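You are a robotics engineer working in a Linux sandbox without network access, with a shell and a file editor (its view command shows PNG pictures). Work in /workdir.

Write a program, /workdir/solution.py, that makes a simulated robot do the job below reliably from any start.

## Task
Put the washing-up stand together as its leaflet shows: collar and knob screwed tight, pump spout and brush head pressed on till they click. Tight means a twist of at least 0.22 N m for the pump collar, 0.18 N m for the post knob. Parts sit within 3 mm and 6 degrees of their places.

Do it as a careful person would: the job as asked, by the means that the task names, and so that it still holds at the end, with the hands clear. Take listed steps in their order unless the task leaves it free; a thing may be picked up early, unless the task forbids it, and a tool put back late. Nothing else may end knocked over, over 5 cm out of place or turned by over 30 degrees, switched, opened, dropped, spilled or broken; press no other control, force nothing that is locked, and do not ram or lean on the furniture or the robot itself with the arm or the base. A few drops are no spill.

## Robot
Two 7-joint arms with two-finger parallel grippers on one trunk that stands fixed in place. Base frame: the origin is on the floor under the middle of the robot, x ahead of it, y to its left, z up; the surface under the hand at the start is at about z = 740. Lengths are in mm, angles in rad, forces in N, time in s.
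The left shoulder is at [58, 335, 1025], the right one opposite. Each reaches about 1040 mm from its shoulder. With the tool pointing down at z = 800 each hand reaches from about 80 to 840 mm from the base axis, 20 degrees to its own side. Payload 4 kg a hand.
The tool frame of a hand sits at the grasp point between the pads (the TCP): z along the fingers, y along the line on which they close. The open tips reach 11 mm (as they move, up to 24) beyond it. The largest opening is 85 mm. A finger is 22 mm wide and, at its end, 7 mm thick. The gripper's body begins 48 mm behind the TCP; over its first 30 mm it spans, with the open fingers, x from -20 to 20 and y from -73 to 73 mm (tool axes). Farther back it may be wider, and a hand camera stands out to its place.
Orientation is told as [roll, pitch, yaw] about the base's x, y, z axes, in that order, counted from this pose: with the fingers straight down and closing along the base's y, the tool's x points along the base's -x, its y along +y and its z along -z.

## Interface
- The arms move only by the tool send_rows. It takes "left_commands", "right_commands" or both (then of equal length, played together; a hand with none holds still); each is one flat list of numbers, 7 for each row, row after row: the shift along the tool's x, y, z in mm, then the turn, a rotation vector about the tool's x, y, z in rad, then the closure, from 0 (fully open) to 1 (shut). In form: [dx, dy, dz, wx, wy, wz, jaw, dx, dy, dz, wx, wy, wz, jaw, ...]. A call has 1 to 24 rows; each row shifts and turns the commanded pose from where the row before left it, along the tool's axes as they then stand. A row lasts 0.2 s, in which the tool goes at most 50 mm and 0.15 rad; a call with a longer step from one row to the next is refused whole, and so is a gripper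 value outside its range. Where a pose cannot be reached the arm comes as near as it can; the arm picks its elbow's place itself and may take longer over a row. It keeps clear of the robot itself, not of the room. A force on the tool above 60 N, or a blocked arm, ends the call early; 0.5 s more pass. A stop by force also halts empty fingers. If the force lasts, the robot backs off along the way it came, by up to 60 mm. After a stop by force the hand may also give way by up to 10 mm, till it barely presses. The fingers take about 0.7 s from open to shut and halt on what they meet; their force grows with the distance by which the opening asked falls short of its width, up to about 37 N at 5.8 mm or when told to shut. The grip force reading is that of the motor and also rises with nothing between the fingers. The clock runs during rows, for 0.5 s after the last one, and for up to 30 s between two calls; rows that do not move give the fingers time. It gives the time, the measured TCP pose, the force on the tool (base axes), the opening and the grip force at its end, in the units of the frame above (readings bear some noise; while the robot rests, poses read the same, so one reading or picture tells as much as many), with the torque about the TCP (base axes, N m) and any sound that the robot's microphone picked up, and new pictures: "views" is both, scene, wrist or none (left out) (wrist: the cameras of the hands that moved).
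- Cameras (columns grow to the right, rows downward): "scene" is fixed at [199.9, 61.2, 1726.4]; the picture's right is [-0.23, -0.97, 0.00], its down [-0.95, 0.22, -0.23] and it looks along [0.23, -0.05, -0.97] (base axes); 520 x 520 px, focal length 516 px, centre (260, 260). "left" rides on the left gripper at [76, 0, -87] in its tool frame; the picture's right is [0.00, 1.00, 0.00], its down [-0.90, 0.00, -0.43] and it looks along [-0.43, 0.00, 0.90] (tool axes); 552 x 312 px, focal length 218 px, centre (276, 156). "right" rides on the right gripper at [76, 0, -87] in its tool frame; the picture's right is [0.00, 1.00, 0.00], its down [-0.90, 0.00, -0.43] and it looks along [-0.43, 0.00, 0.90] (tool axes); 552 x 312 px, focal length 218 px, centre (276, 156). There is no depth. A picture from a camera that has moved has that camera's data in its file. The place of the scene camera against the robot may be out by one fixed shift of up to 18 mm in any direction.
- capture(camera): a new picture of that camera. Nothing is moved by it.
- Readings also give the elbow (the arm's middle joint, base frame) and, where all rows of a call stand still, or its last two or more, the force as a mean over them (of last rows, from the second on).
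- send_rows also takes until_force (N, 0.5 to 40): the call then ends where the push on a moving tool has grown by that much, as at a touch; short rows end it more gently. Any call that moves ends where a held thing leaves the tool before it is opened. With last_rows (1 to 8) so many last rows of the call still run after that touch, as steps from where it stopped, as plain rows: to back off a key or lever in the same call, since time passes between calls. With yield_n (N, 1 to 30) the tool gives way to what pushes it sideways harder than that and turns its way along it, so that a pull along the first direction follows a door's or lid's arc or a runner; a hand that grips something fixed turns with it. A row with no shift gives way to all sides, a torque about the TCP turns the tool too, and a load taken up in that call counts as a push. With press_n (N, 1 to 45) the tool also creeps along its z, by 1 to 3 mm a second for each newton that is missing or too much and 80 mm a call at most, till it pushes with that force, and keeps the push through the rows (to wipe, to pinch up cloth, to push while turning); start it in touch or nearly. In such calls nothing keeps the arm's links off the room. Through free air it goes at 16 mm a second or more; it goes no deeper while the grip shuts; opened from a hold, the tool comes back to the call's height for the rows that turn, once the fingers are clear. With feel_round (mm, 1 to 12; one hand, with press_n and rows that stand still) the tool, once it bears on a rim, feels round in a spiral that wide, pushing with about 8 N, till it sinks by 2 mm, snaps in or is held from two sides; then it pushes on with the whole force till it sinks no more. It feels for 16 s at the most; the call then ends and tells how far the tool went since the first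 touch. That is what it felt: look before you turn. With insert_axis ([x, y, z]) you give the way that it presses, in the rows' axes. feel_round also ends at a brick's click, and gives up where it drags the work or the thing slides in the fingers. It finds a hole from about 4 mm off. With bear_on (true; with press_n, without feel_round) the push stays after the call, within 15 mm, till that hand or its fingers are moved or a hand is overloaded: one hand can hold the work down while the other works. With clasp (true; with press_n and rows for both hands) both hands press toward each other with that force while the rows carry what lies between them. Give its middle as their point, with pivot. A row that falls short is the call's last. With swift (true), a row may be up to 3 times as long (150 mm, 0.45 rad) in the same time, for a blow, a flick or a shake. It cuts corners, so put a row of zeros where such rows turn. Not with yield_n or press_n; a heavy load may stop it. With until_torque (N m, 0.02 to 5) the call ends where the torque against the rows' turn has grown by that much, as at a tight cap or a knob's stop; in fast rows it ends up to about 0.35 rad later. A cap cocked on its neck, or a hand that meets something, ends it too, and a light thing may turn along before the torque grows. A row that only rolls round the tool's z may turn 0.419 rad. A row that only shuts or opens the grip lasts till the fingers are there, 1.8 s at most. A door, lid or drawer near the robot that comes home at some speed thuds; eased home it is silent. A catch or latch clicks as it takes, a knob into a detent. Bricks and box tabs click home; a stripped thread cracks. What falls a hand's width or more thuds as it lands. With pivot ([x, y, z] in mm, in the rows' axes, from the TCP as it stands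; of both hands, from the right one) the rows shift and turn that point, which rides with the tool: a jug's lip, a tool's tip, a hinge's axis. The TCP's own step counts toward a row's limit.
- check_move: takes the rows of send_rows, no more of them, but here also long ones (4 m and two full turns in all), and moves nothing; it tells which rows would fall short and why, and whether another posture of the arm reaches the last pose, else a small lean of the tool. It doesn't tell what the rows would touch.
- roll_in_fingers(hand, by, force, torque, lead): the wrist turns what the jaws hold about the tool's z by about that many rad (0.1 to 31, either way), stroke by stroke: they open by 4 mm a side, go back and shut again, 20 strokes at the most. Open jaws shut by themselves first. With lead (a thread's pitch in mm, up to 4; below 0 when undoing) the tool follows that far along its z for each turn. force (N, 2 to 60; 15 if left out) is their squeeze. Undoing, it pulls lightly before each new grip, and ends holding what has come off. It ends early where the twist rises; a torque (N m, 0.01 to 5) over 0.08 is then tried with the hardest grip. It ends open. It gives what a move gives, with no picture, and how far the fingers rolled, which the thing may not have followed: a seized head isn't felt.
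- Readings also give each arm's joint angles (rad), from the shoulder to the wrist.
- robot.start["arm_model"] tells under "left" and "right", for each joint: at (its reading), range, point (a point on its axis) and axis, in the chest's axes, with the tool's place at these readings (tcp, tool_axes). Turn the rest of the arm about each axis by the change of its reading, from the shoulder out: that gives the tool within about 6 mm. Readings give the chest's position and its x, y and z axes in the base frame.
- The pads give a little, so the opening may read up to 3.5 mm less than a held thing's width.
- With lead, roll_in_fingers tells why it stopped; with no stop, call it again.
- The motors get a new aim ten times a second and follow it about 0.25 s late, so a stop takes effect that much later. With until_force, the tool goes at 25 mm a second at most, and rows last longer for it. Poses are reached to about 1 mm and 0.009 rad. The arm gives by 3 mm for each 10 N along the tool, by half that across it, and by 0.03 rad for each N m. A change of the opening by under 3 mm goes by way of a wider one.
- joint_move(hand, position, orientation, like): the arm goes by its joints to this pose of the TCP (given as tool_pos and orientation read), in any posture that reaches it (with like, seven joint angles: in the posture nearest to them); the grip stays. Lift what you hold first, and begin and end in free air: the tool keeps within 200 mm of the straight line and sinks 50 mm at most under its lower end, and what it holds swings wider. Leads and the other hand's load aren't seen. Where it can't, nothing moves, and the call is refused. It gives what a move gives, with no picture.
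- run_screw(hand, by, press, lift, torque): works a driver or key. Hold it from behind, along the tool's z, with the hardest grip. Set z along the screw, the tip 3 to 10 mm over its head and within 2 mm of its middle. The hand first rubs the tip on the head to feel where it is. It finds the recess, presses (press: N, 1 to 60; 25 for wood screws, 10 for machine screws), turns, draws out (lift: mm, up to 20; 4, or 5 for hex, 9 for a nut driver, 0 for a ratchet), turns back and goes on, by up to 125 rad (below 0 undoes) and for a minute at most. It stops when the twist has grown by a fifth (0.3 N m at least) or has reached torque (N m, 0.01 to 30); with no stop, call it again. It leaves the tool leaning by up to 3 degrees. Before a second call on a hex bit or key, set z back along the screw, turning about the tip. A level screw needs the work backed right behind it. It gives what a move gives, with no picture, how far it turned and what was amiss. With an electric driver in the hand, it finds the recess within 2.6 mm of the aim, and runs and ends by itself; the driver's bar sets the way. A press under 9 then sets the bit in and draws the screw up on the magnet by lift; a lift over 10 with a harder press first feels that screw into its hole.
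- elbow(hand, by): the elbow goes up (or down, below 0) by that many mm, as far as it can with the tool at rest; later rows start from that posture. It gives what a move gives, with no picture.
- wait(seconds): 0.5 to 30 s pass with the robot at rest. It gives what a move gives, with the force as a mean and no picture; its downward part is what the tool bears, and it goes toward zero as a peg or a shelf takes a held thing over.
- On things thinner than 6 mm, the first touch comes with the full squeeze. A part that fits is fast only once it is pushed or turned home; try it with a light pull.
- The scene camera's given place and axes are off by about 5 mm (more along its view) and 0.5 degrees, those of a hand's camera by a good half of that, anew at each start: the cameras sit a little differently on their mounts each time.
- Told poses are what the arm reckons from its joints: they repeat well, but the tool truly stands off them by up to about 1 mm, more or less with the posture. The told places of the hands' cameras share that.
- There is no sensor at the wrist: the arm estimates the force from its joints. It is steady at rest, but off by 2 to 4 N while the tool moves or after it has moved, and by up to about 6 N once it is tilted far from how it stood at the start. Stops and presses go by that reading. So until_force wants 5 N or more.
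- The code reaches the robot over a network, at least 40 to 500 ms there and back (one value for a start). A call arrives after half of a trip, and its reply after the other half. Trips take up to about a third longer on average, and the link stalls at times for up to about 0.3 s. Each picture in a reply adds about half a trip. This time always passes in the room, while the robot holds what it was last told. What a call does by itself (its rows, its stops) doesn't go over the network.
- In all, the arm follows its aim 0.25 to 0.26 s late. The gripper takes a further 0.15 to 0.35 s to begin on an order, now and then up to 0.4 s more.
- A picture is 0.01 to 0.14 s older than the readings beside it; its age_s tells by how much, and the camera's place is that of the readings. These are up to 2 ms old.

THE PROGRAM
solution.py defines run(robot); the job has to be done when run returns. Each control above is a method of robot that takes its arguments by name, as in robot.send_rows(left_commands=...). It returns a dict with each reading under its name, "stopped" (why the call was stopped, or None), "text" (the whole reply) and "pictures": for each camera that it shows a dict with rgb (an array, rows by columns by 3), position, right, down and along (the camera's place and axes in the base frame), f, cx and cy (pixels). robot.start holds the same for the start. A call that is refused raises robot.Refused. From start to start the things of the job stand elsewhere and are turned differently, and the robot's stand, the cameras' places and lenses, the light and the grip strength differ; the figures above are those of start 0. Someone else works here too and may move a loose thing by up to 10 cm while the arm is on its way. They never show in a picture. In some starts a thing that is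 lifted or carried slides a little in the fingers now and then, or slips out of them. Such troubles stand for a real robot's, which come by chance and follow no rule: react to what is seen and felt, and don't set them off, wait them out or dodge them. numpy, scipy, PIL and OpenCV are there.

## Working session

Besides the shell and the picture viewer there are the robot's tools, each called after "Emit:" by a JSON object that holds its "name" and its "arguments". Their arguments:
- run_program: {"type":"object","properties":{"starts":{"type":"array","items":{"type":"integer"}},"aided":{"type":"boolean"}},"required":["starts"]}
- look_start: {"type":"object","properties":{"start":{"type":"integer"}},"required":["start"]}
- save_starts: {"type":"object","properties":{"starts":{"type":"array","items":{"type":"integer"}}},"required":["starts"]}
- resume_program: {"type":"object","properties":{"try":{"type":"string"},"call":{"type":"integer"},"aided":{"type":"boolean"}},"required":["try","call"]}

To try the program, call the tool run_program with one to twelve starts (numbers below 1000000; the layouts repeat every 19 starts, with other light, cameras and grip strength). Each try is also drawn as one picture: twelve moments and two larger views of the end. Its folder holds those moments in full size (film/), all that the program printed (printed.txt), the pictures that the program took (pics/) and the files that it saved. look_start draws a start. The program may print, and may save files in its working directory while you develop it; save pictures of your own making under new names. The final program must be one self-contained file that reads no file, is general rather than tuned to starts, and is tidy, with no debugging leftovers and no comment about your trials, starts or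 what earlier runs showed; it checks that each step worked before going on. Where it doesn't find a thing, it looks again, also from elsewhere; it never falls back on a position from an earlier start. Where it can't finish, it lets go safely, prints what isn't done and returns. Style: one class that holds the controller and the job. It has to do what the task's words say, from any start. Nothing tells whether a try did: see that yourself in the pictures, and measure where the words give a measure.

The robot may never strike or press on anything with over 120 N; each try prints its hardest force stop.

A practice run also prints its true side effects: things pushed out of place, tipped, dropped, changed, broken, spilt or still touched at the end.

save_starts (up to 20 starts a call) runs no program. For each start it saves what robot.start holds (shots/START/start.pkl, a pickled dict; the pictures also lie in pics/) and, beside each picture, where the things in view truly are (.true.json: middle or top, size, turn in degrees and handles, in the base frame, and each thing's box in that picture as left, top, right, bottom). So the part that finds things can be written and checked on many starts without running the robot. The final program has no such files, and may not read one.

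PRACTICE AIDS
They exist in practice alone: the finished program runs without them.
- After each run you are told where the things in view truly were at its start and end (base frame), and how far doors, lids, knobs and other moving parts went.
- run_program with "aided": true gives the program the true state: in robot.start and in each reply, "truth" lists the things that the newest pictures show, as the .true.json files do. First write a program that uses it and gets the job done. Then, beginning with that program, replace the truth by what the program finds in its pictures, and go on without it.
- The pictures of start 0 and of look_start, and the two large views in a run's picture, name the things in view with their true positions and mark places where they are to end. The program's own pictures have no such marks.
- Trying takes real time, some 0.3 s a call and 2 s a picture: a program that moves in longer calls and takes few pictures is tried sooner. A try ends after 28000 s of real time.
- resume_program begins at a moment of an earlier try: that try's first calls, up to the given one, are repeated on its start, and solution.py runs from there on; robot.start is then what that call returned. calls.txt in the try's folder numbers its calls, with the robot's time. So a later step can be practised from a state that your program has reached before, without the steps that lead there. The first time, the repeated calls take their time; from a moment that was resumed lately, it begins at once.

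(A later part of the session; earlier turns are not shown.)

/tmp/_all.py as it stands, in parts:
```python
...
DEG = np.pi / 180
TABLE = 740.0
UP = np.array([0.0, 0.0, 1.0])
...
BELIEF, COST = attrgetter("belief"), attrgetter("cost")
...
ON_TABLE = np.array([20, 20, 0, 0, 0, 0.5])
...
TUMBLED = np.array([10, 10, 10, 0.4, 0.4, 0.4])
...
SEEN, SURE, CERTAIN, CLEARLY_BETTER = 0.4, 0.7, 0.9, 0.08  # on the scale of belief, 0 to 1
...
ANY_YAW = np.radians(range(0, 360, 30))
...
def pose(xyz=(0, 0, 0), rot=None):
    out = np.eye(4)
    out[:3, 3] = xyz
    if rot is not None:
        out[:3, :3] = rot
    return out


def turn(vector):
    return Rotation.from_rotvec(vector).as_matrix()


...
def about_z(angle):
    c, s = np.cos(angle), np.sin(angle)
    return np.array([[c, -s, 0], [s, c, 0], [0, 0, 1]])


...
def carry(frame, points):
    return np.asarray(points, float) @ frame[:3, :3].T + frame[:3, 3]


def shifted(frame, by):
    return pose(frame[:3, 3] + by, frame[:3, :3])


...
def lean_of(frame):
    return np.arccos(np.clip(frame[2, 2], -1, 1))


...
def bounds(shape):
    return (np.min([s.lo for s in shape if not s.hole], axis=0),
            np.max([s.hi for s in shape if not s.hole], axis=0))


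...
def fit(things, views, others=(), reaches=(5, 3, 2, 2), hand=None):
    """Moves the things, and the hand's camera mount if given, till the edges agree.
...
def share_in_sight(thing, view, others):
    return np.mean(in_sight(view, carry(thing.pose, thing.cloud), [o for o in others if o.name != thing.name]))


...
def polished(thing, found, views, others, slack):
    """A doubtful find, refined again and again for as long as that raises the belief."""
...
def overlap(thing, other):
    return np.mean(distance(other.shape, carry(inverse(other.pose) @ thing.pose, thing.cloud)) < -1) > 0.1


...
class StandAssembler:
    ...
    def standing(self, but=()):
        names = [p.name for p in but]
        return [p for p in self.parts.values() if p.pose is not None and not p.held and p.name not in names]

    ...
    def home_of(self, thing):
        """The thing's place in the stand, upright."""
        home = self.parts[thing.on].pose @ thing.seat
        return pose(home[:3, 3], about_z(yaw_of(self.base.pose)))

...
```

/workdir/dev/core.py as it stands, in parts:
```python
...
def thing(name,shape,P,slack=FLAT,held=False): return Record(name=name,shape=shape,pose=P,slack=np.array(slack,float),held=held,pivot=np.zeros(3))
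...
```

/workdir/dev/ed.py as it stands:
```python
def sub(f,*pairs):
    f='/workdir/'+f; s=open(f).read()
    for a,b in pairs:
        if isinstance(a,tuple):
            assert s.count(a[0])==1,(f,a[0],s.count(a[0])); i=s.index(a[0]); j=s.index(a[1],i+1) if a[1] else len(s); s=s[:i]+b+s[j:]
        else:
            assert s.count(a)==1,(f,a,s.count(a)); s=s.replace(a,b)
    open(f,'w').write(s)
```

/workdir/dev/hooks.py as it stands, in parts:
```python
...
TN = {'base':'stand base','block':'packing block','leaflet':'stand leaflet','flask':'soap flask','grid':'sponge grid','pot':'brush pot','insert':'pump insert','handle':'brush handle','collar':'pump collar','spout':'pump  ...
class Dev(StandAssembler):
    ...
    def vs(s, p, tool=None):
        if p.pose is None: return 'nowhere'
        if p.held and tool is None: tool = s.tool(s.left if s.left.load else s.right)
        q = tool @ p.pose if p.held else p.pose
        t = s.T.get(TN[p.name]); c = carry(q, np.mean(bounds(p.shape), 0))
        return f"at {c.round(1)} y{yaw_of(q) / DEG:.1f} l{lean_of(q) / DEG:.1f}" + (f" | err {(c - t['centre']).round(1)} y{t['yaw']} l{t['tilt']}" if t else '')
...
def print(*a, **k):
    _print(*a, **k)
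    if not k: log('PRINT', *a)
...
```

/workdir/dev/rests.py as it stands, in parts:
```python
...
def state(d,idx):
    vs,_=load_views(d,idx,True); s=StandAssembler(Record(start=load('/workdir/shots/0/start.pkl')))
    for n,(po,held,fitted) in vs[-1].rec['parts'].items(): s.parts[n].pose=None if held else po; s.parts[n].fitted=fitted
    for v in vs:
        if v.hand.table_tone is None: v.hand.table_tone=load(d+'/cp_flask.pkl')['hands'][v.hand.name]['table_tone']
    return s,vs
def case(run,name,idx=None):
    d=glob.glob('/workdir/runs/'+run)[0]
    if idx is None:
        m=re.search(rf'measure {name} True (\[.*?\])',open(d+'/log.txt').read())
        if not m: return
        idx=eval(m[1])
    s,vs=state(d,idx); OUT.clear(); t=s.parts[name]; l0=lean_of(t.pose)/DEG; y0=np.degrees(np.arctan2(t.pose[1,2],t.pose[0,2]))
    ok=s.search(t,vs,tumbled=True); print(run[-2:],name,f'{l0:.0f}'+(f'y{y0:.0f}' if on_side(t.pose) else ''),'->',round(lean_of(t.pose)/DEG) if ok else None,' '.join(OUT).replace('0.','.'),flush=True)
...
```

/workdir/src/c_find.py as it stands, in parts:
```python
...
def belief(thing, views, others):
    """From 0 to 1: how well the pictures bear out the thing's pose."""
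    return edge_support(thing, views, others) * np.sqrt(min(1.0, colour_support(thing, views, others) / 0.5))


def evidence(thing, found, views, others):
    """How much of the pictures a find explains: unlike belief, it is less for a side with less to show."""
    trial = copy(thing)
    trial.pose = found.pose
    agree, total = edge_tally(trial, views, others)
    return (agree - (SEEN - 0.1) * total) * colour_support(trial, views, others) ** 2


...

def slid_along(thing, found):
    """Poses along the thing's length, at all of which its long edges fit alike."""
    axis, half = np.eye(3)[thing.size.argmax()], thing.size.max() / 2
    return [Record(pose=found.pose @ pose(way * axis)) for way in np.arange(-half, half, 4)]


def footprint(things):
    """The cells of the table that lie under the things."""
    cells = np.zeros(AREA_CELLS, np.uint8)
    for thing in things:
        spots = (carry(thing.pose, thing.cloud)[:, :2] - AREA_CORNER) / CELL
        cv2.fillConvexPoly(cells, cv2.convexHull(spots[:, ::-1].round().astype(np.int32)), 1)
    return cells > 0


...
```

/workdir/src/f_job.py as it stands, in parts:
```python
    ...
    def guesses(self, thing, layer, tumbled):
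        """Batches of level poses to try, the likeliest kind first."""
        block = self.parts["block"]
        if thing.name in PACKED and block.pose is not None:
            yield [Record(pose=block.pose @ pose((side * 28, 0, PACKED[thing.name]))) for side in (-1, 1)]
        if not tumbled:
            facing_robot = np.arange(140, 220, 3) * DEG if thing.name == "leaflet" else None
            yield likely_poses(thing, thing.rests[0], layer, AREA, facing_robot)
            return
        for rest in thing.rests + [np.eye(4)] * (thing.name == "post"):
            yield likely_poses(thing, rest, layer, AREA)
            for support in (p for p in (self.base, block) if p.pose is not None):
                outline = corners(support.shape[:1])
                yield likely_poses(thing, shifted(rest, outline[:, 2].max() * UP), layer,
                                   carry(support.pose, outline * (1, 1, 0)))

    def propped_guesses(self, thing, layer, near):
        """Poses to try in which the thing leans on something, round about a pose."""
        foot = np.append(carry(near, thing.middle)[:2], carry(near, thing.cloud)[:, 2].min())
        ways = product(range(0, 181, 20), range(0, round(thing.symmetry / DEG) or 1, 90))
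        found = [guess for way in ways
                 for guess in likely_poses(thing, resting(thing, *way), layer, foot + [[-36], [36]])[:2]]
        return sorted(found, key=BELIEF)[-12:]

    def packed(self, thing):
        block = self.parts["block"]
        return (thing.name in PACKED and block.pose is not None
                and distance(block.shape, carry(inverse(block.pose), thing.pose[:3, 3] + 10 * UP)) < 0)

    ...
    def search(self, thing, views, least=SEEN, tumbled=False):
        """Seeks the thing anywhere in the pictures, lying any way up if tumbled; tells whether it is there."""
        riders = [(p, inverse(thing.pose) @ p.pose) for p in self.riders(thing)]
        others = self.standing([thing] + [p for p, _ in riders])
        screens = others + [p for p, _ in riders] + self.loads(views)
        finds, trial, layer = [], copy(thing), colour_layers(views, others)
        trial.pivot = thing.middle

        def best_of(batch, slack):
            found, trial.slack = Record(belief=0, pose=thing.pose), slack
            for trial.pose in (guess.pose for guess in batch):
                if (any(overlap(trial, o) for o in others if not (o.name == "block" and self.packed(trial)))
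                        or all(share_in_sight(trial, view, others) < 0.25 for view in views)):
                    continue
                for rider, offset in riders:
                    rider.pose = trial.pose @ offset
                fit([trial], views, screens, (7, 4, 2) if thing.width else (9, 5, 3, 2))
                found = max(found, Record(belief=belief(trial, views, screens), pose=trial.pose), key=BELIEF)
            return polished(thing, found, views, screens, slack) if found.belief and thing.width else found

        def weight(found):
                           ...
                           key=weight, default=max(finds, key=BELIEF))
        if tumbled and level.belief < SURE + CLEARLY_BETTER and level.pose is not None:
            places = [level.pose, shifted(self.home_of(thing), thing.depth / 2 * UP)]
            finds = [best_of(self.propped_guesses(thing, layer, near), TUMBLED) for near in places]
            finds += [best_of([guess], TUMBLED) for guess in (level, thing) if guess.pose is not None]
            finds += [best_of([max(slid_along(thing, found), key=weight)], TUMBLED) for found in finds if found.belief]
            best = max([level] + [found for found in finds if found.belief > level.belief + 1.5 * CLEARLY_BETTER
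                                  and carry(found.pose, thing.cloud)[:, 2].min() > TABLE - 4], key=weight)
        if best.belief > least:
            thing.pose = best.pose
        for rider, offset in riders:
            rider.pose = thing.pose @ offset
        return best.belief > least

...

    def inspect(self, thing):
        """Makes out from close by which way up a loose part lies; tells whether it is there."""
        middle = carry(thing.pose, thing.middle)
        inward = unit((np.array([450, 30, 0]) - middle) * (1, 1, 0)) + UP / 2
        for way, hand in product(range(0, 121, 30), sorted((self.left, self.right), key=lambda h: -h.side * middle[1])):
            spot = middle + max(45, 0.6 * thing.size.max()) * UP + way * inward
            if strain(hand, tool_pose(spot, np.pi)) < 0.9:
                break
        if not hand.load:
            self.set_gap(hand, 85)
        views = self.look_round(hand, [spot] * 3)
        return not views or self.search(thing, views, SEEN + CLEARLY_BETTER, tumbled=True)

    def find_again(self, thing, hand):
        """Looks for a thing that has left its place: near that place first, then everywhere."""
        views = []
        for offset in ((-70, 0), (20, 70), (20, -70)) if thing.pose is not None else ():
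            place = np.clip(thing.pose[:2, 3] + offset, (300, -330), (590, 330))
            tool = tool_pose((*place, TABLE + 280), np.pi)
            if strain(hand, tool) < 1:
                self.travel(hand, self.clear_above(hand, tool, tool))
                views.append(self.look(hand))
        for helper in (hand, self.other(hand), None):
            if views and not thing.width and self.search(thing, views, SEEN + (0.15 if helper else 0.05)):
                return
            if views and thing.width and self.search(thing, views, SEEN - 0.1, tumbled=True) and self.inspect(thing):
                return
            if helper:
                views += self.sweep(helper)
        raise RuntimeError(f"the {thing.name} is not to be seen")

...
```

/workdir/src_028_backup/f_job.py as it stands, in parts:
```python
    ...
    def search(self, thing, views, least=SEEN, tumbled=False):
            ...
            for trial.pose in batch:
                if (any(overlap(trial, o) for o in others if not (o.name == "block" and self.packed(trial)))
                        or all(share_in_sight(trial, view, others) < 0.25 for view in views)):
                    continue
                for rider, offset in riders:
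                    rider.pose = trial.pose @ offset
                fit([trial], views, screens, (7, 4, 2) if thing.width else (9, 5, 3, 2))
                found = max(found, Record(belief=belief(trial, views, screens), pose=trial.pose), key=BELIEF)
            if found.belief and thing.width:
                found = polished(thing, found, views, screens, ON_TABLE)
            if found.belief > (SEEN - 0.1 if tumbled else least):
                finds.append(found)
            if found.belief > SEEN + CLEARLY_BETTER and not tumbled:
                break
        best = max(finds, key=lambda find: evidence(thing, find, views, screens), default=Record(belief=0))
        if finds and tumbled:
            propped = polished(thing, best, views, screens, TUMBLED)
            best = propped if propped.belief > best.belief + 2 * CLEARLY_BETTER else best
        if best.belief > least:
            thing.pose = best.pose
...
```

```bash
cd /workdir && for x in 202:post 207:insert 209:flask 215:spout; do s=${x%:*}; p=${x#*:}; echo == $x; sed -n "/DROPPED $p/,/GAVE UP $p/p" runs/029_start$s/log.txt | grep -vE '^  (#|view)' | cut -c1-260 | head -16; done
```

```text
== 202:post
DROPPED post [563.0, 55.0, 843.0] tilt 0 from [562.  55. 788.]
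FIND AGAIN post at [562.4  55.  884.6] y178.9 l0.1 | err [-0.6 -0.  41.6] y-1.0 l0
search post True 21s [121, 122] 0@30:0.16 90@-0:0.53 90@26:0.41 90@70:0.34 0@-0:0.42 0@26:0.48 0@70:0.29 0@82:0.68 161@25:0.51 27@46:0.54 29@46:0.32 1@78:0.67 161@25:0.51 25@52:0.55 0.67 at [491.2  55.1 915. ] y84.7 l1.3 | err [-91.8  71.1  -7. ] y-90.0 l1
search post False 20s [123, 124, 125] 0@30:0.17 90@-0:0.50 90@26:0.35 90@70:0.26 0@-0:0.31 0@26:0.40 0@70:0.18 84@3:0.46 95@40:0.39 30@35:0.43 28@78:0.24 99@33:0.36 31@27:0.44 28@20:0.33
search post True 52s [121, 122, 126, 127, 128, 129, 130, 131] 0@30:0.14 90@-0:0.09 90@26:0.45 90@70:0.19 0@-0:0.42 0@26:0.33 0@70:0.17 140@18:0.44 140@18:0.44 2@79:0.28 2@78:0.27 0.45 at [535.8  53.5 773.8] y86.9 l90.0 | err [ 135.8  103.5 -172.2] y-90.0 l0
search post False 17s [132, 133, 134] 90@-0:0.38 90@26:0.36 90@70:0.24 0@-0:0.38 0@26:0.18 0@70:0.31 90@2:0.42 121@17:0.33 91@1:0.40 91@1:0.42 90@1:0.42
search post True 96s [121, 122, 126, 127, 128, 129, 130, 131, 135, 136, 137, 138, 139, 140] 0@30:0.13 90@-0:0.61 90@26:0.36 90@70:0.17 0@-0:0.46 0@26:0.34 0@70:0.18 96@28:0.41 143@22:0.41 94@0:0.72 96@27:0.42 143@22:0.41 0.72 at [524.4  43.3 755.8] y82.3 l93.8
search post False 12s [141, 142, 143] 90@-0:0.15 90@26:0.35 90@70:0.20 0@-0:0.26 0@26:0.22 79@4:0.38 141@6:0.27 90@25:0.34 77@5:0.36 91@23:0.39
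FIND AGAIN post at [524.4  43.3 755.8] y82.3 l93.8 | err [ 143.4  563.3 -345.2] y-90.0 l0
search post True 23s [144, 145, 146] 0@30:0.17 90@-0:0.43 90@26:0.41 90@70:0.30 0@-0:0.39 0@26:0.32 0@70:0.23 79@-12:0.54 76@3:0.53 98@6:0.44 81@-0:0.51 92@8:0.54 0.54 at [445.3  22.3 761.2] y-144.8 l92.1 | err [ -99.7  146.3 -160.8] y-90.0 l0
search post False 21s [147, 148, 149] 0@30:0.15 90@-0:0.29 90@26:0.35 90@70:0.19 0@-0:0.35 0@26:0.29 0@70:0.21 19@59:0.33 73@11:0.32 91@20:0.38 17@11:0.36 73@11:0.32
search post True 42s [144, 145, 146, 150, 151, 152, 153, 154, 155] 0@30:0.14 90@-0:0.41 90@26:0.43 90@70:0.18 0@-0:0.44 0@26:0.28 0@70:0.17 87@-9:0.56 140@2:0.37 87@17:0.41 79@-8:0.51 0.43 at [465.   17.2 773.8] y39.6 l90.0 | err [  64.    67.2 -173.2] y-90.0 
search post True 17s [156, 157, 158] 0@30:0.12 90@-0:0.17 90@26:0.30 90@70:0.19 0@-0:0.26 0@26:0.29 0@70:0.26 57@6:0.37 120@25:0.30 88@0:0.86 82@-4:0.37 120@28:0.30 0.86 at [482.   92.1 755.2] y-88.1 l87.6 | err [ 102.   612.1 -345.8] y-90.0 l1
NO PLAN post 0s at [482.   92.1 755.2] y-88.1 l87.6 | err [ 102.   612.1 -345.8] y-90.0 l1
== checkpoint noplan_post call 755 t 1737.2
FIND AGAIN post at [482.   92.1 755.2] y-88.1 l87.6 | err [ 102.   612.1 -345.8] y-90.0 l1
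== 207:insert
DROPPED insert [458.0, 196.0, 822.0] tilt 0 from [458. 197. 868.]
FIND AGAIN insert at [458.  196.9 922.1] y16.4 l0.3 | err [  0.    0.9 100.1] y-151.0 l0
search insert True 24s [66, 67, 68] 0@4:0.19 82@0:0.44 82@26:0.64 82@70:0.43 114@19:0.63 8@29:0.79 99@4:0.75 1@135:0.19 10@64:0.58 0.79 at [456.9 193.1 823.1] y-15.2 l7.9 | err [-1.1 -2.9  1.1] y-151.0 l0
search insert True 12s [69, 70, 71] 82@-0:0.41 82@26:0.51 66@18:0.54 141@94:0.44 77@23:0.51 66@20:0.56 142@92:0.42 70@23:0.54 0.51 at [424.   48.1 776.6] y-80.5 l82.0 | err [ -34.  -147.9  -45.4] y-151.0 l0
NO PLAN insert 1s at [424.   48.1 776.6] y-80.5 l82.0 | err [ -34.  -147.9  -45.4] y-151.0 l0
== checkpoint noplan_insert call 384 t 857.4
FIND AGAIN insert at [424.   48.1 776.6] y-80.5 l82.0 | err [ -34.  -147.9  -45.4] y-151.0 l0
search insert True 16s [72, 73, 74] 0@4:0.14 82@-0:0.20 82@26:0.51 82@70:0.33 86@15:0.58 43@65:0.56 79@19:0.56 82@28:0.54 43@67:0.59 80@20:0.61 81@30:0.53 0.51 at [420.  134.8 776.6] y85.9 l82.0 | err [-38.  -61.2 -45.4] y-151.0 l0
search insert False 22s [75, 76, 77] 82@0:0.58 82@26:0.43 110@4:0.54 157@84:0.47 82@23:0.45 89@21:0.44 157@86:0.48 112@-3:0.58 95@10:0.54
search insert True 48s [72, 73, 74, 78, 79, 80, 81, 82, 83] 0@4:0.15 82@-0:0.51 82@26:0.59 82@70:0.30 37@49:0.54 164@78:0.62 76@20:0.61 88@9:0.60 164@79:0.62 0.59 at [426.  156.9 776.6] y88.7 l82.0 | err [-32.  -39.1 -45.4] y-151.0 l0
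search insert True 16s [84, 85, 86] 82@-0:0.38 82@26:0.39 99@13:0.46 161@82:0.49 81@23:0.44 80@24:0.43 161@79:0.55 116@-12:0.63 0.55 at [455.2 207.8 871.5] y-64.5 l161.0 | err [-3.8  9.8 49.5] y-145.0 l0
detour insert 6s at [455.2 207.8 871.5] y-64.5 l161.0 | err [-3.8  9.8 49.5] y-145.0 l0
take insert right 68.3 tilt 41 lean 1 w 15 spare 24 to [318. 146. 740.] 82
FIND AGAIN insert at [455.2 207.8 871.5] y-64.5 l161.0 | err [-3.8  9.8 49.5] y-145.0 l0
search insert True 23s [89, 90] 0@4:0.14 82@0:0.11 82@26:0.47 82@70:0.33 116@19:0.55 176@82:0.60 99@16:0.58 158@80:0.38 176@82:0.57 0.6 at [458.8 196.2 876.3] y3.7 l176.1 | err [-0.2 -1.8 54.3] y-145.0 l0
search insert True 12s [91, 92, 93] 82@-0:0.24 82@26:0.51 81@8:0.60 160@80:0.57 177@77:0.54 160@78:0.58 179@79:0.55 0.51 at [430.9  57.2 776.6] y-82.1 l82.0 | err [ -28.1 -140.8  -45.4] y-145.0 l0
== 209:flask
DROPPED flask [494.0, 139.0, 804.0] tilt 14 from [505. 140. 789.]
FIND AGAIN flask at [504.8 140.  835.7] y90.4 l0.2 | err [10.8  1.  31.7] y-180.0 l14
search flask True 18s [25, 26, 27] 0@-0:0.52 0@26:0.23 90@-0:0.43 90@26:0.29 180@-0:0.53 180@26:0.29 164@12:0.54 138@20:0.27 1@-7:0.51 5@25:0.32 167@13:0.55 133@24:0.27 4@3:0.56 4@24:0.33 0.52 at [ 635.3 -113.7  787. ] y-18.6 l0.0 | err [ 121.3 -182.7 -190. ] 
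search flask False 24s [28, 29, 30] 0@-0:0.16 90@-0:0.23 180@-0:0.17 120@17:0.19 86@-9:0.24 4@-1:0.18 120@35:0.17 87@-13:0.24 4@-51:0.16
search flask True 64s [25, 26, 27, 31, 32, 33, 34, 35, 36] 0@-0:0.40 0@26:0.24 0@70:0.06 90@-0:0.38 90@26:0.30 180@-0:0.48 180@26:0.24 138@-4:0.53 120@33:0.24 177@-20:0.52 9@-3:0.51 153@-26:0.51 11@-7:0.48 0.48 at [ 635.9 -104.5  787. ] y161.1 l180.0 | err [ 2
search flask False 31s [37, 38, 39] 0@-0:0.21 90@-0:0.24 90@26:0.12 180@-0:0.18 140@-4:0.21 83@-7:0.25 178@-1:0.20 139@-26:0.22 81@-7:0.09 176@-19:0.22
search flask True 61s [25, 26, 27, 31, 32, 33, 34, 35, 36, 40, 41, 42, 43, 44, 45] 0@-0:0.30 0@26:0.20 90@-0:0.31 90@26:0.24 180@-0:0.34 180@26:0.21 52@-24:0.35 121@27:0.23 177@-2:0.34 176@-4:0.35 53@-27:0.36 176@-9:0.36 175@-6:0.36 0.34 at [ 634.1 -115.3  787
search flask False 38s [46, 47, 48] 0@-0:0.23 90@-0:0.19 90@26:0.11 180@-0:0.21 19@5:0.19 2@-2:0.24 154@-3:0.24 20@-43:0.25 3@-42:0.26 156@-4:0.24
FIND AGAIN flask at [ 634.1 -115.3  787. ] y-13.1 l180.0 | err [ 224.1 -484.3 -420. ] y180.0 l14
search flask True 34s [49, 50, 51] 0@-0:0.41 90@-0:0.28 90@26:0.26 180@-0:0.40 178@38:0.29 54@-16:0.28 5@-25:0.49 177@-41:0.45 173@-9:0.42 5@-28:0.47 174@-60:0.50 0.41 at [ 628.  -124.6  787. ] y75.3 l0.0 | err [ 218.  -493.6 -420. ] y180.0 l15
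search flask False 16s [52, 53, 54] 0@-0:0.19 90@-0:0.23 180@-0:0.18 135@14:0.19 86@-8:0.21 1@-2:0.23 135@46:0.15 85@-6:0.11 2@-37:0.31
search flask True 33s [49, 50, 51, 55, 56, 57, 58, 59, 60] 0@-0:0.34 90@-0:0.28 90@26:0.23 180@-0:0.31 3@-5:0.32 118@-14:0.25 0@-3:0.33 2@-0:0.37 2@-35:0.41 2@-24:0.39 4@-14:0.37 0.34 at [ 624.7 -119.4  787. ] y25.6 l0.0 | err [ 214.7 -488.4 -420. ] y180.0 l15
search flask False 17s [61, 62, 63] 0@-0:0.18 90@-0:0.21 180@-0:0.20 17@6:0.19 110@-15:0.25 2@-1:0.19 14@-40:0.31 111@-35:0.07 4@-31:0.26
search flask True 70s [49, 50, 51, 55, 56, 57, 58, 59, 60, 64, 65, 66, 67, 68, 69] 0@-0:0.34 90@-0:0.33 90@26:0.21 180@-0:0.30 1@-3:0.30 125@22:0.22 0@-1:0.35 1@-1:0.33 1@-25:0.38 126@21:0.22 4@-48:0.34 2@-37:0.41 0.34 at [ 626.2 -133.6  787. ] y76.9 l0.0 | er
search flask False 38s [70, 71, 72] 0@-0:0.16 90@-0:0.23 180@-0:0.19 19@6:0.18 114@-15:0.24 1@-1:0.20 20@-47:0.31 115@-38:0.12 3@-51:0.28
GAVE UP flask the flask is not to be seen
== 215:spout
DROPPED spout [110.0, 298.0, 759.0] tilt 91 from [422. 130. 897.]
FIND AGAIN spout at [410.1 130.1 909.4] y-91.4 l0.5 | err [ 300.1 -167.9  150.4] y-69.0 l91
search spout True 30s [110, 111, 112] 0@-0:0.53 0@26:0.49 90@0:0.54 90@26:0.44 90@-0:0.37 90@26:0.37 180@-0:0.31 180@26:0.35 29@-4:0.67 67@131:0.31 97@-10:0.67 19@169:0.15 66@130:0.30 48@158:0.17 0.44 at [455.2 164.9 775.2] y85.2 l90.0 | err [ 345.2 -133.1   1
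search spout True 31s [113, 114, 115] 0@-0:0.36 0@26:0.37 90@-0:0.44 90@26:0.37 90@-0:0.38 90@26:0.27 180@-0:0.40 180@26:0.32 148@-21:0.74 117@107:0.28 113@-3:0.73 113@-10:0.79 115@106:0.28 0.73 at [423.4 161.3 750.3] y78.9 l112.7 | err [ 313.4 -137.7   -7.7] 
NO PLAN spout 0s at [423.4 161.3 750.3] y78.9 l112.7 | err [ 313.4 -137.7   -7.7] y-72.0 l91
== checkpoint noplan_spout call 609 t 1289.3
FIND AGAIN spout at [423.4 161.3 750.3] y78.9 l112.7 | err [ 313.4 -137.7   -7.7] y-72.0 l91
search spout True 40s [116, 117, 118] 0@-0:0.44 0@26:0.42 90@-0:0.39 90@26:0.54 90@-0:0.43 90@26:0.46 180@-0:0.52 180@26:0.45 63@-4:0.71 43@146:0.36 70@1:0.69 40@148:0.35 0.71 at [451.7 158.9 752.9] y80.7 l62.7 | err [ 342.7 -141.1   -5.1] y-73.0 l90
search spout True 23s [119, 120, 121] 0@-0:0.43 0@26:0.41 90@-0:0.61 90@26:0.42 90@0:0.32 90@26:0.42 180@-0:0.56 180@26:0.44 117@-25:0.62 178@119:0.20 178@118:0.21 0.61 at [470.8 160.9 749.2] y-86.5 l90.0 | err [ 361.8 -140.1   -7.8] y-75.0 l90
NO PLAN spout 0s at [470.8 160.9 749.2] y-86.5 l90.0 | err [ 361.8 -140.1   -7.8] y-75.0 l90
== checkpoint noplan_spout call 638 t 1381.8
FIND AGAIN spout at [470.8 160.9 749.2] y-86.5 l90.0 | err [ 361.8 -140.1   -7.8] y-75.0 l90
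search spout True 21s [122, 123, 124] 0@-0:0.32 0@26:0.40 90@-0:0.64 90@26:0.51 90@-0:0.29 90@26:0.41 180@-0:0.50 180@26:0.48 66@22:0.74 83@101:0.42 43@-3:0.76 61@21:0.62 88@97:0.44 38@-3:0.72 0.64 at [102.  294.5 749.2] y-115.0 l90.0 | err [-7.  -6.5 -7.8] y-
NO PLAN spout 0s at [102.  294.5 749.2] y-115.0 l90.0 | err [-7.  -6.5 -7.8] y-75.0 l90
== checkpoint noplan_spout call 648 t 1439.7
FIND AGAIN spout at [102.  294.5 749.2] y-115.0 l90.0 | err [-7.  -6.5 -7.8] y-75.0 l90
```

```bash
cd /workdir && cat src/d_arm.py | sed -n 1,110p; cat dev/off.py dev/zoom.py dev/rests.py
```

```text
# --------------------------------------------------------------------- arms

UPPER_ARM, FOREARM, WRIST_TO_TCP = 421.0, 314.5, 309.5
KNUCKLES = 32  # so far behind the TCP the room between the fingers narrows


def tool_pose(xyz, yaw, tilt=0.0):
    """The tool with its closing line level, tilted about that line."""
    return pose(xyz, about_z(yaw) @ about_y(tilt) @ TOOL_DOWN)


def grasp_at(thing, tool, width, bite, oddness):
    """A grasp of the point at which the tool stands in the thing's frame, with the knuckles clear of the thing."""
    tool = tool @ pose((0, 0, bite - finger_tip(width)))
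    cloud = carry(inverse(tool), thing.cloud)
    back = np.min(cloud[np.abs(cloud[:, 1]) > 16, 2] + KNUCKLES, initial=0)
    return Record(pose=tool @ pose((0, 0, back)), width=width, bite=bite, cost=oddness)


def usual_grasps(thing, tilts):
    grasps = []
    for tilt, slide, spin in product(tilts, thing.slides, thing.spins):
        height = thing.low + thing.bite * np.cos(tilt) + 11 * abs(np.sin(tilt))
        grasps.append(grasp_at(thing, tool_pose(about_z(spin) @ (slide, 0, height), spin, tilt),
                               thing.width, thing.bite, abs(slide) / 12))
    return grasps


def every_grasp(thing):
    return usual_grasps(thing, ANY_TILT) + [
        grasp_at(thing, hold.frame @ tool_pose((0, 0, 0), 0, tilt), hold.width, 5,
                 6 + np.linalg.norm(hold.frame[:3, 3] - thing.middle) / 8)
        for hold, tilt in product(thing.pinches, ANY_TILT)]


def off_floor(thing, place, grasp):
    """The grasp, raised till the finger tips are clear of what the thing lies on at that place."""
    up, grasp = place[2, :3], copy(grasp)
    x, y, z = up @ grasp.pose[:3, :3]
    lowest = up @ grasp.pose[:3, 3] + finger_tip(grasp.width) * z - 11.5 * abs(x) - (grasp.width / 2 + 12) * abs(y)
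    lack = max(0, (thing.cloud @ up).min() + 2.2 - lowest)
    grasp.pose = grasp.pose @ pose(lack / (x * x + z * z) * np.array([x, 0, z]))
    return grasp


def pinchable(thing, grasp):
    """Whether the pads get a fair hold of the thing's width, and the hand meets no other piece of it."""
    cloud = carry(inverse(grasp.pose), thing.cloud)
    held = cloud[(np.abs(cloud[:, 0]) < 11) & (cloud[:, 2] < finger_tip(grasp.width) - 4.5), 1]
    return len(held) and np.ptp(held) > grasp.width - 2.6 and distance(hand_shape(grasp.width + 3), cloud).min() > 0


def slant(tool):
    """How far from straight down the tool points, as a cost; inf if too far. A lean counts more than a tilt."""
    lean, down = np.abs(tool[..., 2, 1]), -tool[..., 2, 2]
    return np.where((lean < 0.6) & (down > 0.6), 10 * np.arccos(np.clip(down, -1, 1)) + 15 * lean, np.inf)


def squared_up(thing, tool, grasp):
    """The thing's pose in the tool's frame once the pads have closed on it, and the point that they hold."""
    grip, side = inverse(tool) @ thing.pose, grasp.pose[:3, 1]
    if not thing.flat and abs(side[2]) < 0.5:
        side = unit(grip[1, :3] * [1, 1, 0])
    pivot = carry(grasp.pose, (0, 0, finger_tip(grasp.width) - grasp.bite))
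    step = np.r_[0, -carry(grip, pivot)[1], 0, np.cross(grip[:3, :3] @ side, (0, 1, 0))]
    return nudged(grip, step, pivot), pivot


def clear_of(thing, grip):
    """The step back along the tool that takes the fingers clear of a thing at grip."""
    return pose((0, 0, carry(grip, thing.cloud)[:, 2].min() - finger_tip(thing.width) - HOVER))


@cache
def hand_shape(gap):
    """Fingers, gripper body, camera and wrist in the tool's frame."""
    return finger_shape(gap) + [disc(53, -150, -81), disc(48, -360, -150),
                                box(56, 44, -132, -76, at=(80, 0)), box(50, 96, -205, -140, at=(58, 0))]


HAND_CLOUD = surface(hand_shape(85), 25)[0]


def posture(hand, tool):
    """The arm's build with the elbow on top.

    roll is the last joint's angle from the gap in its range, where the camera
    faces the shoulder; bend is the angle between forearm and tool; crossing
    tells how far the arm swings in front of the trunk, which a tilted tool adds to.
    """
    span = tool[:3, 3] - WRIST_TO_TCP * tool[:3, 2] - hand.shoulder
    reach = np.linalg.norm(span)
    ahead = span / reach
    along = np.clip((reach ** 2 + UPPER_ARM ** 2 - FOREARM ** 2) / (2 * reach), 0, UPPER_ARM)
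    elbow = along * ahead + np.sqrt(UPPER_ARM ** 2 - along ** 2) * unit(UP - ahead[2] * ahead)
    forearm = unit(span - elbow) @ tool[:3, :3]
    heading = np.arctan2(span[1], span[0])
    return Record(reach=reach, heading=heading, crossing=(np.pi - lean_of(tool)) / 4 - hand.side * heading,
                  bend=np.arccos(forearm[2]), roll=np.arctan2(-forearm[1], -forearm[0]) % (2 * np.pi),
                  elbow=hand.shoulder + elbow, wrist=hand.shoulder + span)


def strain(hand, tool):
    """0 for an easy pose, 1 at the edge of what the arm can do."""
    arm = posture(hand, tool)
    return max(0, (arm.reach - 670) / 55, (290 - arm.reach) / 42, (arm.bend - 1.8) / 0.2, (0.55 - arm.bend) / 0.3,
               (abs(arm.roll - np.pi) - 135 * DEG) / (35 * DEG), (190 - arm.wrist[0]) / 60,
               (arm.crossing - 60 * DEG) / (12 * DEG))
import sys,glob,pickle,os,time
sys.path.insert(0,'/workdir/dev')
_src=''.join(open(f).read() for f in sorted(glob.glob('/workdir/src/*.py'))); open('/tmp/_all.py','w').write(_src); exec(compile(_src,'/tmp/_all.py','exec'))
from mont import load,mont,gam
from truth import truth
np.set_printoptions(precision=2, suppress=True, linewidth=220)
TN = {'base':'stand base','block':'packing block','leaflet':'stand leaflet','flask':'soap flask','grid':'sponge grid','pot':'brush pot','insert':'pump insert','handle':'brush handle','collar':'pump collar','spout':'pump spout','head':'brush head','post':'square post','bar':'cloth bar','knob':'post knob'}
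SURVEYS={int(d.split('start')[1]):d for d in glob.glob('/workdir/runs/01[012]_start*')}
def load_views(d,idx=None,own_mount=False):
    hands={}; vs=[]
    fs=sorted(glob.glob(d+'/v*.pkl')) if idx is None else [f'{d}/v{i:03d}.pkl' for i in idx]
    for f in fs:
        r=load(f)
        h=Record(name=r['hand'],load=None,mount=r['mount'].copy(),table_tone=r.get('tone')) if own_mount else hands.setdefault(r['hand'],Record(name=r['hand'],load=None,mount=r['mount'].copy(),table_tone=r.get('tone')))
        v=make_view(r['pic'],h,r['tool'],r['gap']); v.rec=r; v.index=int(f[-7:-4]); vs.append(v)
    return vs,hands
def true_pose(name,T,P):
    t=T[TN[name]]; c=np.array(t.get('middle') or t.get('centre'),float); yaw=np.radians(t.get('turn',t.get('turned',t.get('yaw',0))))
    lo,hi=bounds(P[name].shape); R=about_z(yaw)
    if name=='spout': c=c+12*np.array([-np.sin(yaw),np.cos(yaw),0])
    return pose(c-R@[0,0,hi[2]/2],R)
def draw(v,things,others=(),s=2,g=0.8,crop=None):
    im=cv2.resize(gam(v.rgb,g),None,fx=s,fy=s,interpolation=cv2.INTER_CUBIC)
    for t in things:
        if t.pose is None: continue
        fr=place_in(t,v); eye=carry(inverse(fr),camera_of(v)[:3,3])
        m,_,_=visible_edges(t.shape,eye,2.5*max(np.linalg.norm(eye),60)/v.focal)
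        if not len(m): continue
        w=carry(fr,m); w=w[in_sight(v,w,[o for o in others if o.name!=t.name])]
        for p in project(v,w)[0]: cv2.circle(im,tuple(int(x) for x in np.round(((p+.5)*s-.5)*16)),12,(255,0,0),-1,cv2.LINE_AA,4)
    if crop is not None: im=im[crop[1]*s:crop[3]*s,crop[0]*s:crop[2]*s]
    return im
exec(open('/workdir/dev/off.py').read())
# zoom.py run:name:idx,idx ... -> crops round the part, raw | overlay
ims=[]
S=int(os.environ.get('S',260))
for arg in sys.argv[1:]:
    run,name,idx=arg.split(':'); d=glob.glob('/workdir/runs/'+run+'*')[0]
    for i in eval('['+idx+']'):
        v=load_views(d,[i],True)[0][0]; P=make_parts()
        for n,(po,held,_) in v.rec['parts'].items(): P[n].pose=po; P[n].held=held
        ps=[p for p in P.values() if p.pose is not None]; t=P[name]
        if os.environ.get('FIT'): t.slack=np.array([5,5,0.3,0,0,.1]); fit([t],[v],ps,(4,3,2))
        px=project(v,carry(place_in(t,v),t.cloud))[0]; px=np.clip(px,0,v.size); c=(px.min(0)+px.max(0))/2; h=(px.max(0)-px.min(0)).max()/2+8
        s=max(2,int(np.ceil(S/2/h)))
        for things in ([],[t]):
            im=draw(v,things,ps,s,g=float(os.environ.get('G',0.6))); im=cv2.getRectSubPix(im,(int(2*h*s),)*2,tuple(float(x) for x in c*s))
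            ims.append(cv2.resize(im,(S,S),interpolation=cv2.INTER_AREA))
mont(ims,int(os.environ.get('C',6)),'/workdir/pics/m.png')
exec(open('/workdir/dev/off.py').read()); exec(open('/workdir/dev/fake.py').read())
import re
_pol=polished; OUT=[]
def polished(t,f,vs,others,slack):
    r=_pol(t,f,vs,others,slack); q=copy(t); q.pose=r.pose; a,n=edge_tally(q,vs,others); c=colour_support(q,vs,others)
    if r.belief>.35 and slack is not TUMBLED: OUT.append(f'{lean_of(r.pose)/DEG:.0f}'+(f'y{np.degrees(np.arctan2(r.pose[1,2],r.pose[0,2])):.0f}' if on_side(r.pose) else '')+f':b{r.belief:.2f},n{n:.0f},c{c:.2f},E{evidence(t,r,vs,others):.0f}')
    return r
def state(d,idx):
    vs,_=load_views(d,idx,True); s=StandAssembler(Record(start=load('/workdir/shots/0/start.pkl')))
    for n,(po,held,fitted) in vs[-1].rec['parts'].items(): s.parts[n].pose=None if held else po; s.parts[n].fitted=fitted
    for v in vs:
        if v.hand.table_tone is None: v.hand.table_tone=load(d+'/cp_flask.pkl')['hands'][v.hand.name]['table_tone']
    return s,vs
def case(run,name,idx=None):
    d=glob.glob('/workdir/runs/'+run)[0]
    if idx is None:
        m=re.search(rf'measure {name} True (\[.*?\])',open(d+'/log.txt').read())
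        if not m: return
        idx=eval(m[1])
    s,vs=state(d,idx); OUT.clear(); t=s.parts[name]; l0=lean_of(t.pose)/DEG; y0=np.degrees(np.arctan2(t.pose[1,2],t.pose[0,2]))
    ok=s.search(t,vs,tumbled=True); print(run[-2:],name,f'{l0:.0f}'+(f'y{y0:.0f}' if on_side(t.pose) else ''),'->',round(lean_of(t.pose)/DEG) if ok else None,' '.join(OUT).replace('0.','.'),flush=True)
if __name__=='__main__':
    for a in sys.argv[1:]:
        a=a.split(':'); case(a[0],a[1],eval('['+a[2]+']') if len(a)>2 else None)
```

```bash
cd /workdir && cp -r src src_029_backup
python3 - <<'E'
import sys; sys.path.insert(0,'dev')
from ed import sub
sub('src/f_job.py',
('''        for rest in thing.rests + [np.eye(4)] * (thing.name == "post"):
''','''        yield [Record(pose=self.home_of(thing) @ pose(thing.loose * UP, about_z(yaw)))
               for yaw in ANY_YAW[ANY_YAW <= thing.symmetry]]
        for rest in thing.rests + [np.eye(4)] * (thing.name == "post"):
'''),
('''        def best_of(batch, slack):
            found, trial.slack = Record(belief=0, pose=thing.pose), slack
            for trial.pose in (guess.pose for guess in batch):
                if (any(overlap(trial, o) for o in others if not (o.name == "block" and self.packed(trial)))
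                        or all(share_in_sight(trial, view, others) < 0.25 for view in views)):
                    continue
''','''        def possible(guess):
            trial.pose = guess.pose
            return (not any(overlap(trial, o) for o in others if not (o.name == "block" and self.packed(trial)))
                    and any(share_in_sight(trial, view, others) >= 0.25 for view in views))

        def best_of(batch, slack):
            found = nothing = Record(belief=0, pose=thing.pose)
            for guess in filter(possible, batch):
                trial.pose, trial.slack = guess.pose, slack
'''),
('''            return polished(thing, found, views, screens, slack) if found.belief and thing.width else found
''','''            if found.belief and thing.width:
                found = polished(thing, found, views, screens, slack)
            return nothing if tumbled and found.belief and not possible(found) else found
'''),
('''    def inspect(self, thing):''','''    def inspect(self, thing, least=SEEN + CLEARLY_BETTER):'''),
('''self.search(thing, views, SEEN + CLEARLY_BETTER, tumbled=True)''','''self.search(thing, views, least, tumbled=True)'''),
('''            if views and not thing.width and self.search(thing, views, SEEN + (0.15 if helper else 0.05)):
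                return
            if views and thing.width and self.search(thing, views, SEEN - 0.1, tumbled=True) and self.inspect(thing):
                return
''','''            least = SEEN + (0.15 if helper else 0.05)
            if views and (self.search(thing, views, SEEN - 0.1, tumbled=True) and self.inspect(thing, least + 0.06)
                          if thing.width else self.search(thing, views, least)):
                return
'''))
E
grep -n "search bar\|DROPPED bar" runs/029_start201/log.txt | cut -c1-200 | head -5;  grep -n "search bar\|DROPPED bar" runs/029_start207/log.txt | cut -c1-400 | head -8
```

```text
55:search bar True 7s 0.91 at [501.   75.5 753. ] y75.8 l0.0 | err [-1.   0.5 -0. ] y-104.0 l0
721:DROPPED bar [645.0, 74.0, 929.0] tilt 0 from [645.  73. 962.]
729:search bar True 38s [130, 131, 132] 0@-0:0.33 0@26:0.34 0@70:0.30 90@-0:0.37 90@26:0.38 90@70:0.28 153@-0:0.31 153@26:0.34 153@70:0.24 180@-0:0.29 180@26:0.43 180@70:0.27 169@17:0.34 179@161:0.87 
737:search bar True 41s [133, 134, 135] 0@-0:0.29 0@26:0.32 0@70:0.24 90@-0:0.29 90@26:0.45 90@70:0.25 153@-0:0.22 153@26:0.40 153@70:0.20 180@-0:0.24 180@26:0.41 180@70:0.25 66@32:0.47 178@161:0.81 1
747:search bar True 41s [136, 137, 138] 0@-0:0.47 0@26:0.37 0@70:0.29 90@-0:0.33 90@26:0.33 90@70:0.26 153@-0:0.32 153@26:0.35 153@70:0.23 180@-0:0.30 180@26:0.38 180@70:0.27 166@17:0.44 179@162:0.87 
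49:search bar True 10s 0.86 at [ 322.6 -138.2  753. ] y95.4 l0.0 | err [-1.4 -0.2 -0. ] y-84.0 l0
1078:DROPPED bar [372.0, 91.0, 773.0] tilt 18 from [506. 114. 963.]
1086:search bar True 33s [221, 222, 223] 0@-0:0.73 0@26:0.61 0@70:0.31 90@-0:0.62 90@26:0.55 90@70:0.33 153@-0:0.76 153@26:0.60 153@70:0.29 180@-0:0.74 180@26:0.66 180@70:0.24 167@6:0.82 97@165:0.46 169@15:0.72 1@222:0.24 167@4:0.79 99@156:0.49 168@12:0.81 58@164:0.33 0.79 at [384.5  96.1 766.5] y-144.3 l167.0 | err [12.5  5.1 -6.5] y35.0 l18
1095:search bar True 22s [224, 225, 226] 0@-0:0.34 0@26:0.43 90@-0:0.44 90@26:0.41 153@-0:0.37 153@26:0.39 180@-0:0.39 180@26:0.44 164@-7:0.71 90@153:0.46 165@7:0.63 164@-9:0.75 163@-11:0.91 90@153:0.52 163@-11:0.91 163@-11:0.91 0.63 at [430.6 130.8 774.9] y33.8 l165.0 | err [58.6 39.8  1.9] y35.0 l18
1105:search bar True 25s [227, 228, 229] 0@-0:0.61 0@26:0.61 0@70:0.35 90@-0:0.64 90@26:0.52 90@70:0.46 153@-0:0.66 153@26:0.54 153@70:0.36 180@-0:0.70 180@26:0.63 180@70:0.36 163@-11:0.92 59@179:0.38 166@-2:0.71 164@6:0.70 163@-11:0.92 59@177:0.37 163@-11:0.92 163@-11:0.91 0.63 at [408.1 115.7 779. ] y35.4 l180.0 | err [36.1 24.7  6. ] y35.0 l18
1114:search bar True 26s [230, 231, 232] 0@-0:0.49 0@26:0.44 90@-0:0.42 90@26:0.39 153@-0:0.43 153@26:0.40 180@-0:0.39 180@26:0.40 15@4:0.77 89@147:0.27 164@-11:0.70 164@-1:0.61 17@-0:0.89 88@143:0.32 163@-11:0.90 163@-11:0.90 0.89 at [372.   91.2 773. ] y-146.9 l16.9 | err [ 0.   0.2 -0. ] y35.0 l18
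```

```bash
cd /workdir && python3 - <<'E'
import sys; sys.path.insert(0,'dev')
from ed import sub
sub('src/c_find.py',
(('def slid_along(thing, found):','def footprint(things):'),'''def look_alikes(thing, found):
    """Poses at which the thing's long edges fit alike: slid along its length, and turned over."""
    axis, half = np.eye(3)[thing.size.argmax()], thing.size.max() / 2
    flips = np.eye(4), pose(thing.shape[0].hi * UP, turn((np.pi, 0, 0)))
    return [Record(pose=found.pose @ pose(way * axis) @ flip) for way in np.arange(-half, half, 4) for flip in flips]


'''))
E
sed -n '/^def look_alikes/,/^def overlap/p' src/c_find.py; cat dev/ed.py
```

```text
def look_alikes(thing, found):
    """Poses at which the thing's long edges fit alike: slid along its length, and turned over."""
    axis, half = np.eye(3)[thing.size.argmax()], thing.size.max() / 2
    flips = np.eye(4), pose(thing.shape[0].hi * UP, turn((np.pi, 0, 0)))
    return [Record(pose=found.pose @ pose(way * axis) @ flip) for way in np.arange(-half, half, 4) for flip in flips]


def footprint(things):
    """The cells of the table that lie under the things."""
    cells = np.zeros(AREA_CELLS, np.uint8)
    for thing in things:
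        spots = (carry(thing.pose, thing.cloud)[:, :2] - AREA_CORNER) / CELL
        cv2.fillConvexPoly(cells, cv2.convexHull(spots[:, ::-1].round().astype(np.int32)), 1)
    return cells > 0


def overlap(thing, other):
def sub(f,*pairs):
    f='/workdir/'+f; s=open(f).read()
    for a,b in pairs:
        if isinstance(a,tuple):
            assert s.count(a[0])==1,(f,a[0],s.count(a[0])); i=s.index(a[0]); j=s.index(a[1],i+1) if a[1] else len(s); s=s[:i]+b+s[j:]
        else:
            assert s.count(a)==1,(f,a,s.count(a)); s=s.replace(a,b)
    open(f,'w').write(s)
```

```bash
cd /workdir && python3 - <<'E'
import sys; sys.path.insert(0,'dev')
from ed import sub
sub('src/f_job.py',
(('        def possible(guess):','        if best.belief > least:'),'''        def possible(guess):
            trial.pose = guess.pose
            return (guess.pose is not None and carry(guess.pose, thing.cloud)[:, 2].min() > TABLE - 4
                    and not any(overlap(trial, o) for o in others if not (o.name == "block" and self.packed(trial)))
                    and any(share_in_sight(trial, view, others) >= 0.25 for view in views))

        def best_of(batch, slack):
            found = nothing
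            for guess in filter(possible, batch):
                trial.pose, trial.slack = guess.pose, slack
                for rider, offset in riders:
                    rider.pose = trial.pose @ offset
                fit([trial], views, screens, (7, 4, 2) if thing.width else (9, 5, 3, 2))
                found = max(found, Record(belief=belief(trial, views, screens), pose=trial.pose), key=BELIEF)
            return polished(thing, found, views, screens, slack) if found.belief and thing.width else found

        def strongest(rivals, above=-1):
            return max((found for found in rivals if found.belief > above and possible(found)),
                       key=lambda found: evidence(thing, found, views, screens), default=nothing)

        for batch in self.guesses(thing, layer, tumbled):
            finds.append(best_of(batch, ON_TABLE))
            if finds[-1].belief > SEEN + CLEARLY_BETTER and not tumbled:
                break
        best = level = strongest(finds, SEEN - 0.15 if tumbled else least)
        if tumbled and level.belief < SURE + CLEARLY_BETTER:
            places = [level.pose, shifted(self.home_of(thing), thing.depth / 2 * UP)]
            finds = [best_of(self.propped_guesses(thing, layer, near), TUMBLED) for near in places if near is not None]
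            finds += [best_of([guess], TUMBLED) for guess in (level, thing)]
            finds += [best_of([strongest(look_alikes(thing, found))], TUMBLED) for found in finds if found.belief]
            best = strongest([level, strongest(finds, level.belief + 1.5 * CLEARLY_BETTER)])
'''),
('''        trial.pivot = thing.middle

        def possible''','''        trial.pivot, nothing = thing.middle, Record(belief=0, pose=None)

        def possible'''))
sub('src/c_find.py',
('''    return [Record(pose=found.pose @ pose(way * axis) @ flip) for way in np.arange(-half, half, 4) for flip in flips]
''','''    return [Record(pose=found.pose @ pose(way * axis) @ flip, belief=0)
            for way, flip in product(np.arange(-half, half, 4), flips)]
'''))
E
cat > dev/again.py <<'E'
# re-run logged tumbled searches offline: again.py run:part:idx,idx ...
exec(open('/workdir/dev/rests.py').read().split("def case(")[0])
for a in sys.argv[1:]:
    run,name,idx=a.split(':'); d=glob.glob('/workdir/runs/'+run)[0]; s,vs=state(d,eval('['+idx+']')); t=s.parts[name]; t0=time.time()
    ok=s.search(t,vs,.3,tumbled=True); T=vs[-1].rec['T'].get(TN[name])
    print(a,ok,*((round(belief(t,vs,s.standing([t])),2),'l',round(lean_of(t.pose)/DEG),'err',(carry(t.pose,np.mean(bounds(t.shape),0))-T['centre']).round(),T['tilt']) if ok else ()),f'{time.time()-t0:.0f}s',flush=True)
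E
(python3 dev/again.py 029_start201:bar:130,131,132 029_start201:bar:133,134,135 029_start207:bar:221,222,223 029_start207:bar:224,225,226 029_start215:spout:110,111,112 029_start215:spout:113,114,115 &  python3 dev/again.py 029_start207:insert:66,67,68 029_start207:insert:69,70,71 029_start207:insert:72,73,74 029_start207:insert:84,85,86 029_start207:bar:227,228,229 029_start202:post:156,157,158 029_start202:post:141,142,143; wait)
```

```text
029_start207:insert:66,67,68 True 0.88 l 0 err [-0.  0.  0.] 0 6s
029_start201:bar:130,131,132 True 0.84 l 0 err [-1.  1. -0.] 0 21s
029_start207:insert:69,70,71 True 0.66 l 0 err [-0.  0.  0.] 0 16s
029_start201:bar:133,134,135 True 0.79 l 0 err [-1.  1. -0.] 0 18s
029_start207:insert:72,73,74 True 0.78 l 0 err [-0.  0.  0.] 0 21s
029_start207:insert:84,85,86 True 0.59 l 0 err [-1. -1.  0.] 0 23s
029_start207:bar:221,222,223 True 0.79 l 167 err [13.  5. -7.] 18 42s
029_start207:bar:227,228,229 True 0.9 l 17 err [ 0.  0. -0.] 18 41s
029_start207:bar:224,225,226 True 0.9 l 17 err [-0.  0. -0.] 18 41s
029_start202:post:156,157,158 True 0.3 l 90 err [  99.  612. -327.] 1 31s
029_start215:spout:110,111,112 True 0.44 l 90 err [ 345. -133.   16.] 91 31s
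029_start202:post:141,142,143 True 0.35 l 90 err [  85.  560. -327.] 0 18s
029_start215:spout:113,114,115 True 0.37 l 90 err [ 323. -129.   17.] 91 32s
```

```bash
cd /workdir && cat dev/surv.py dev/par.sh && dev/par.sh dev/mock.py 2>&1 | tail -20 | cut -c1-150
```

```text
exec(open('/workdir/dev/off.py').read())
# offline survey check on saved runs: surv.py run ...
st0=load('/workdir/shots/0/start.pkl')
for run in sys.argv[1:]:
    d=glob.glob('/workdir/runs/'+run)[0]; s=StandAssembler(Record(start=st0)); vs,hands=load_views(d,range(14)); t0=time.time()
    own=[[v for v in vs if v.hand is h] for h in hands.values()]
    for h,o in zip(hands.values(),own): h.table_tone=table_tone(o); h.told_mount=h.mount.copy()
    for least in (.2,SEEN):
        if s.search(s.base,vs,least):
            for h,o in zip(hands.values(),own): h.mount=h.told_mount; fit([s.base],o,hand=h)
    T=vs[-1].rec['T']; out=[]
    for n in SEARCH_ORDER:
        p=s.parts[n]
        if not s.search(p,vs): out.append(n+' MISS'); continue
        e=np.linalg.norm((carry(p.pose,np.mean(bounds(p.shape),0))-T[TN[n]]['centre'])[:2]) if TN[n] in T else -1
        out.append(f'{n[:4]} {belief(p,vs,s.standing()):.2f}'.replace('0.','.')+(f'/{e:.0f}mm' if e>2.5 else ''))
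    print(run[-2:],f'{time.time()-t0:.0f}s',*out,flush=True)
#!/bin/bash
cd /workdir; export OMP_NUM_THREADS=1
python3 $1 19 20 21 22 23 24 25 26 27 28 > /tmp/a.txt 2>&1 &
python3 $1 29 30 31 32 33 34 35 36 37 > /tmp/b.txt 2>&1; wait; cat /tmp/a.txt /tmp/b.txt
The stand is assembled.
28 {'send_rows': 256, 'joint_move': 60, 'roll_in_fingers': 28} el 332 bound 460 u 1.0 lim 0 dev 4.1 [] 18
The stand is assembled.
29 {'send_rows': 247, 'joint_move': 51, 'roll_in_fingers': 28} el 326 bound 460 u 1.0 lim 0 dev 4.0 [] 19
The stand is assembled.
30 {'send_rows': 241, 'joint_move': 11, 'roll_in_fingers': 28} el 347 bound 460 u 0.9 lim 0 dev 4.3 [] 23
The stand is assembled.
31 {'send_rows': 240, 'joint_move': 9, 'roll_in_fingers': 28} el 327 bound 460 u 0.9 lim 0 dev 3.8 [] 17
The stand is assembled.
32 {'send_rows': 263, 'joint_move': 57, 'roll_in_fingers': 28} el 483 bound 572 u 1.7 lim 0 dev 116.7 [] 23
The stand is assembled.
33 {'send_rows': 246, 'joint_move': 29, 'roll_in_fingers': 28} el 341 bound 460 u 1.0 lim 0 dev 4.5 [] 22
The stand is assembled.
34 {'send_rows': 244, 'joint_move': 24, 'roll_in_fingers': 28} el 376 bound 460 u 1.0 lim 0 dev 4.4 [] 18
The stand is assembled.
35 {'send_rows': 259, 'joint_move': 62, 'roll_in_fingers': 28} el 364 bound 460 u 1.0 lim 0 dev 4.5 [] 18
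The stand is assembled.
36 {'send_rows': 249, 'joint_move': 40, 'roll_in_fingers': 28} el 388 bound 502 u 1.0 lim 0 dev 4.3 [] 18
The stand is assembled.
37 {'send_rows': 254, 'joint_move': 49, 'roll_in_fingers': 28} el 337 bound 460 u 1.0 lim 0 dev 3.7 [] 21
```

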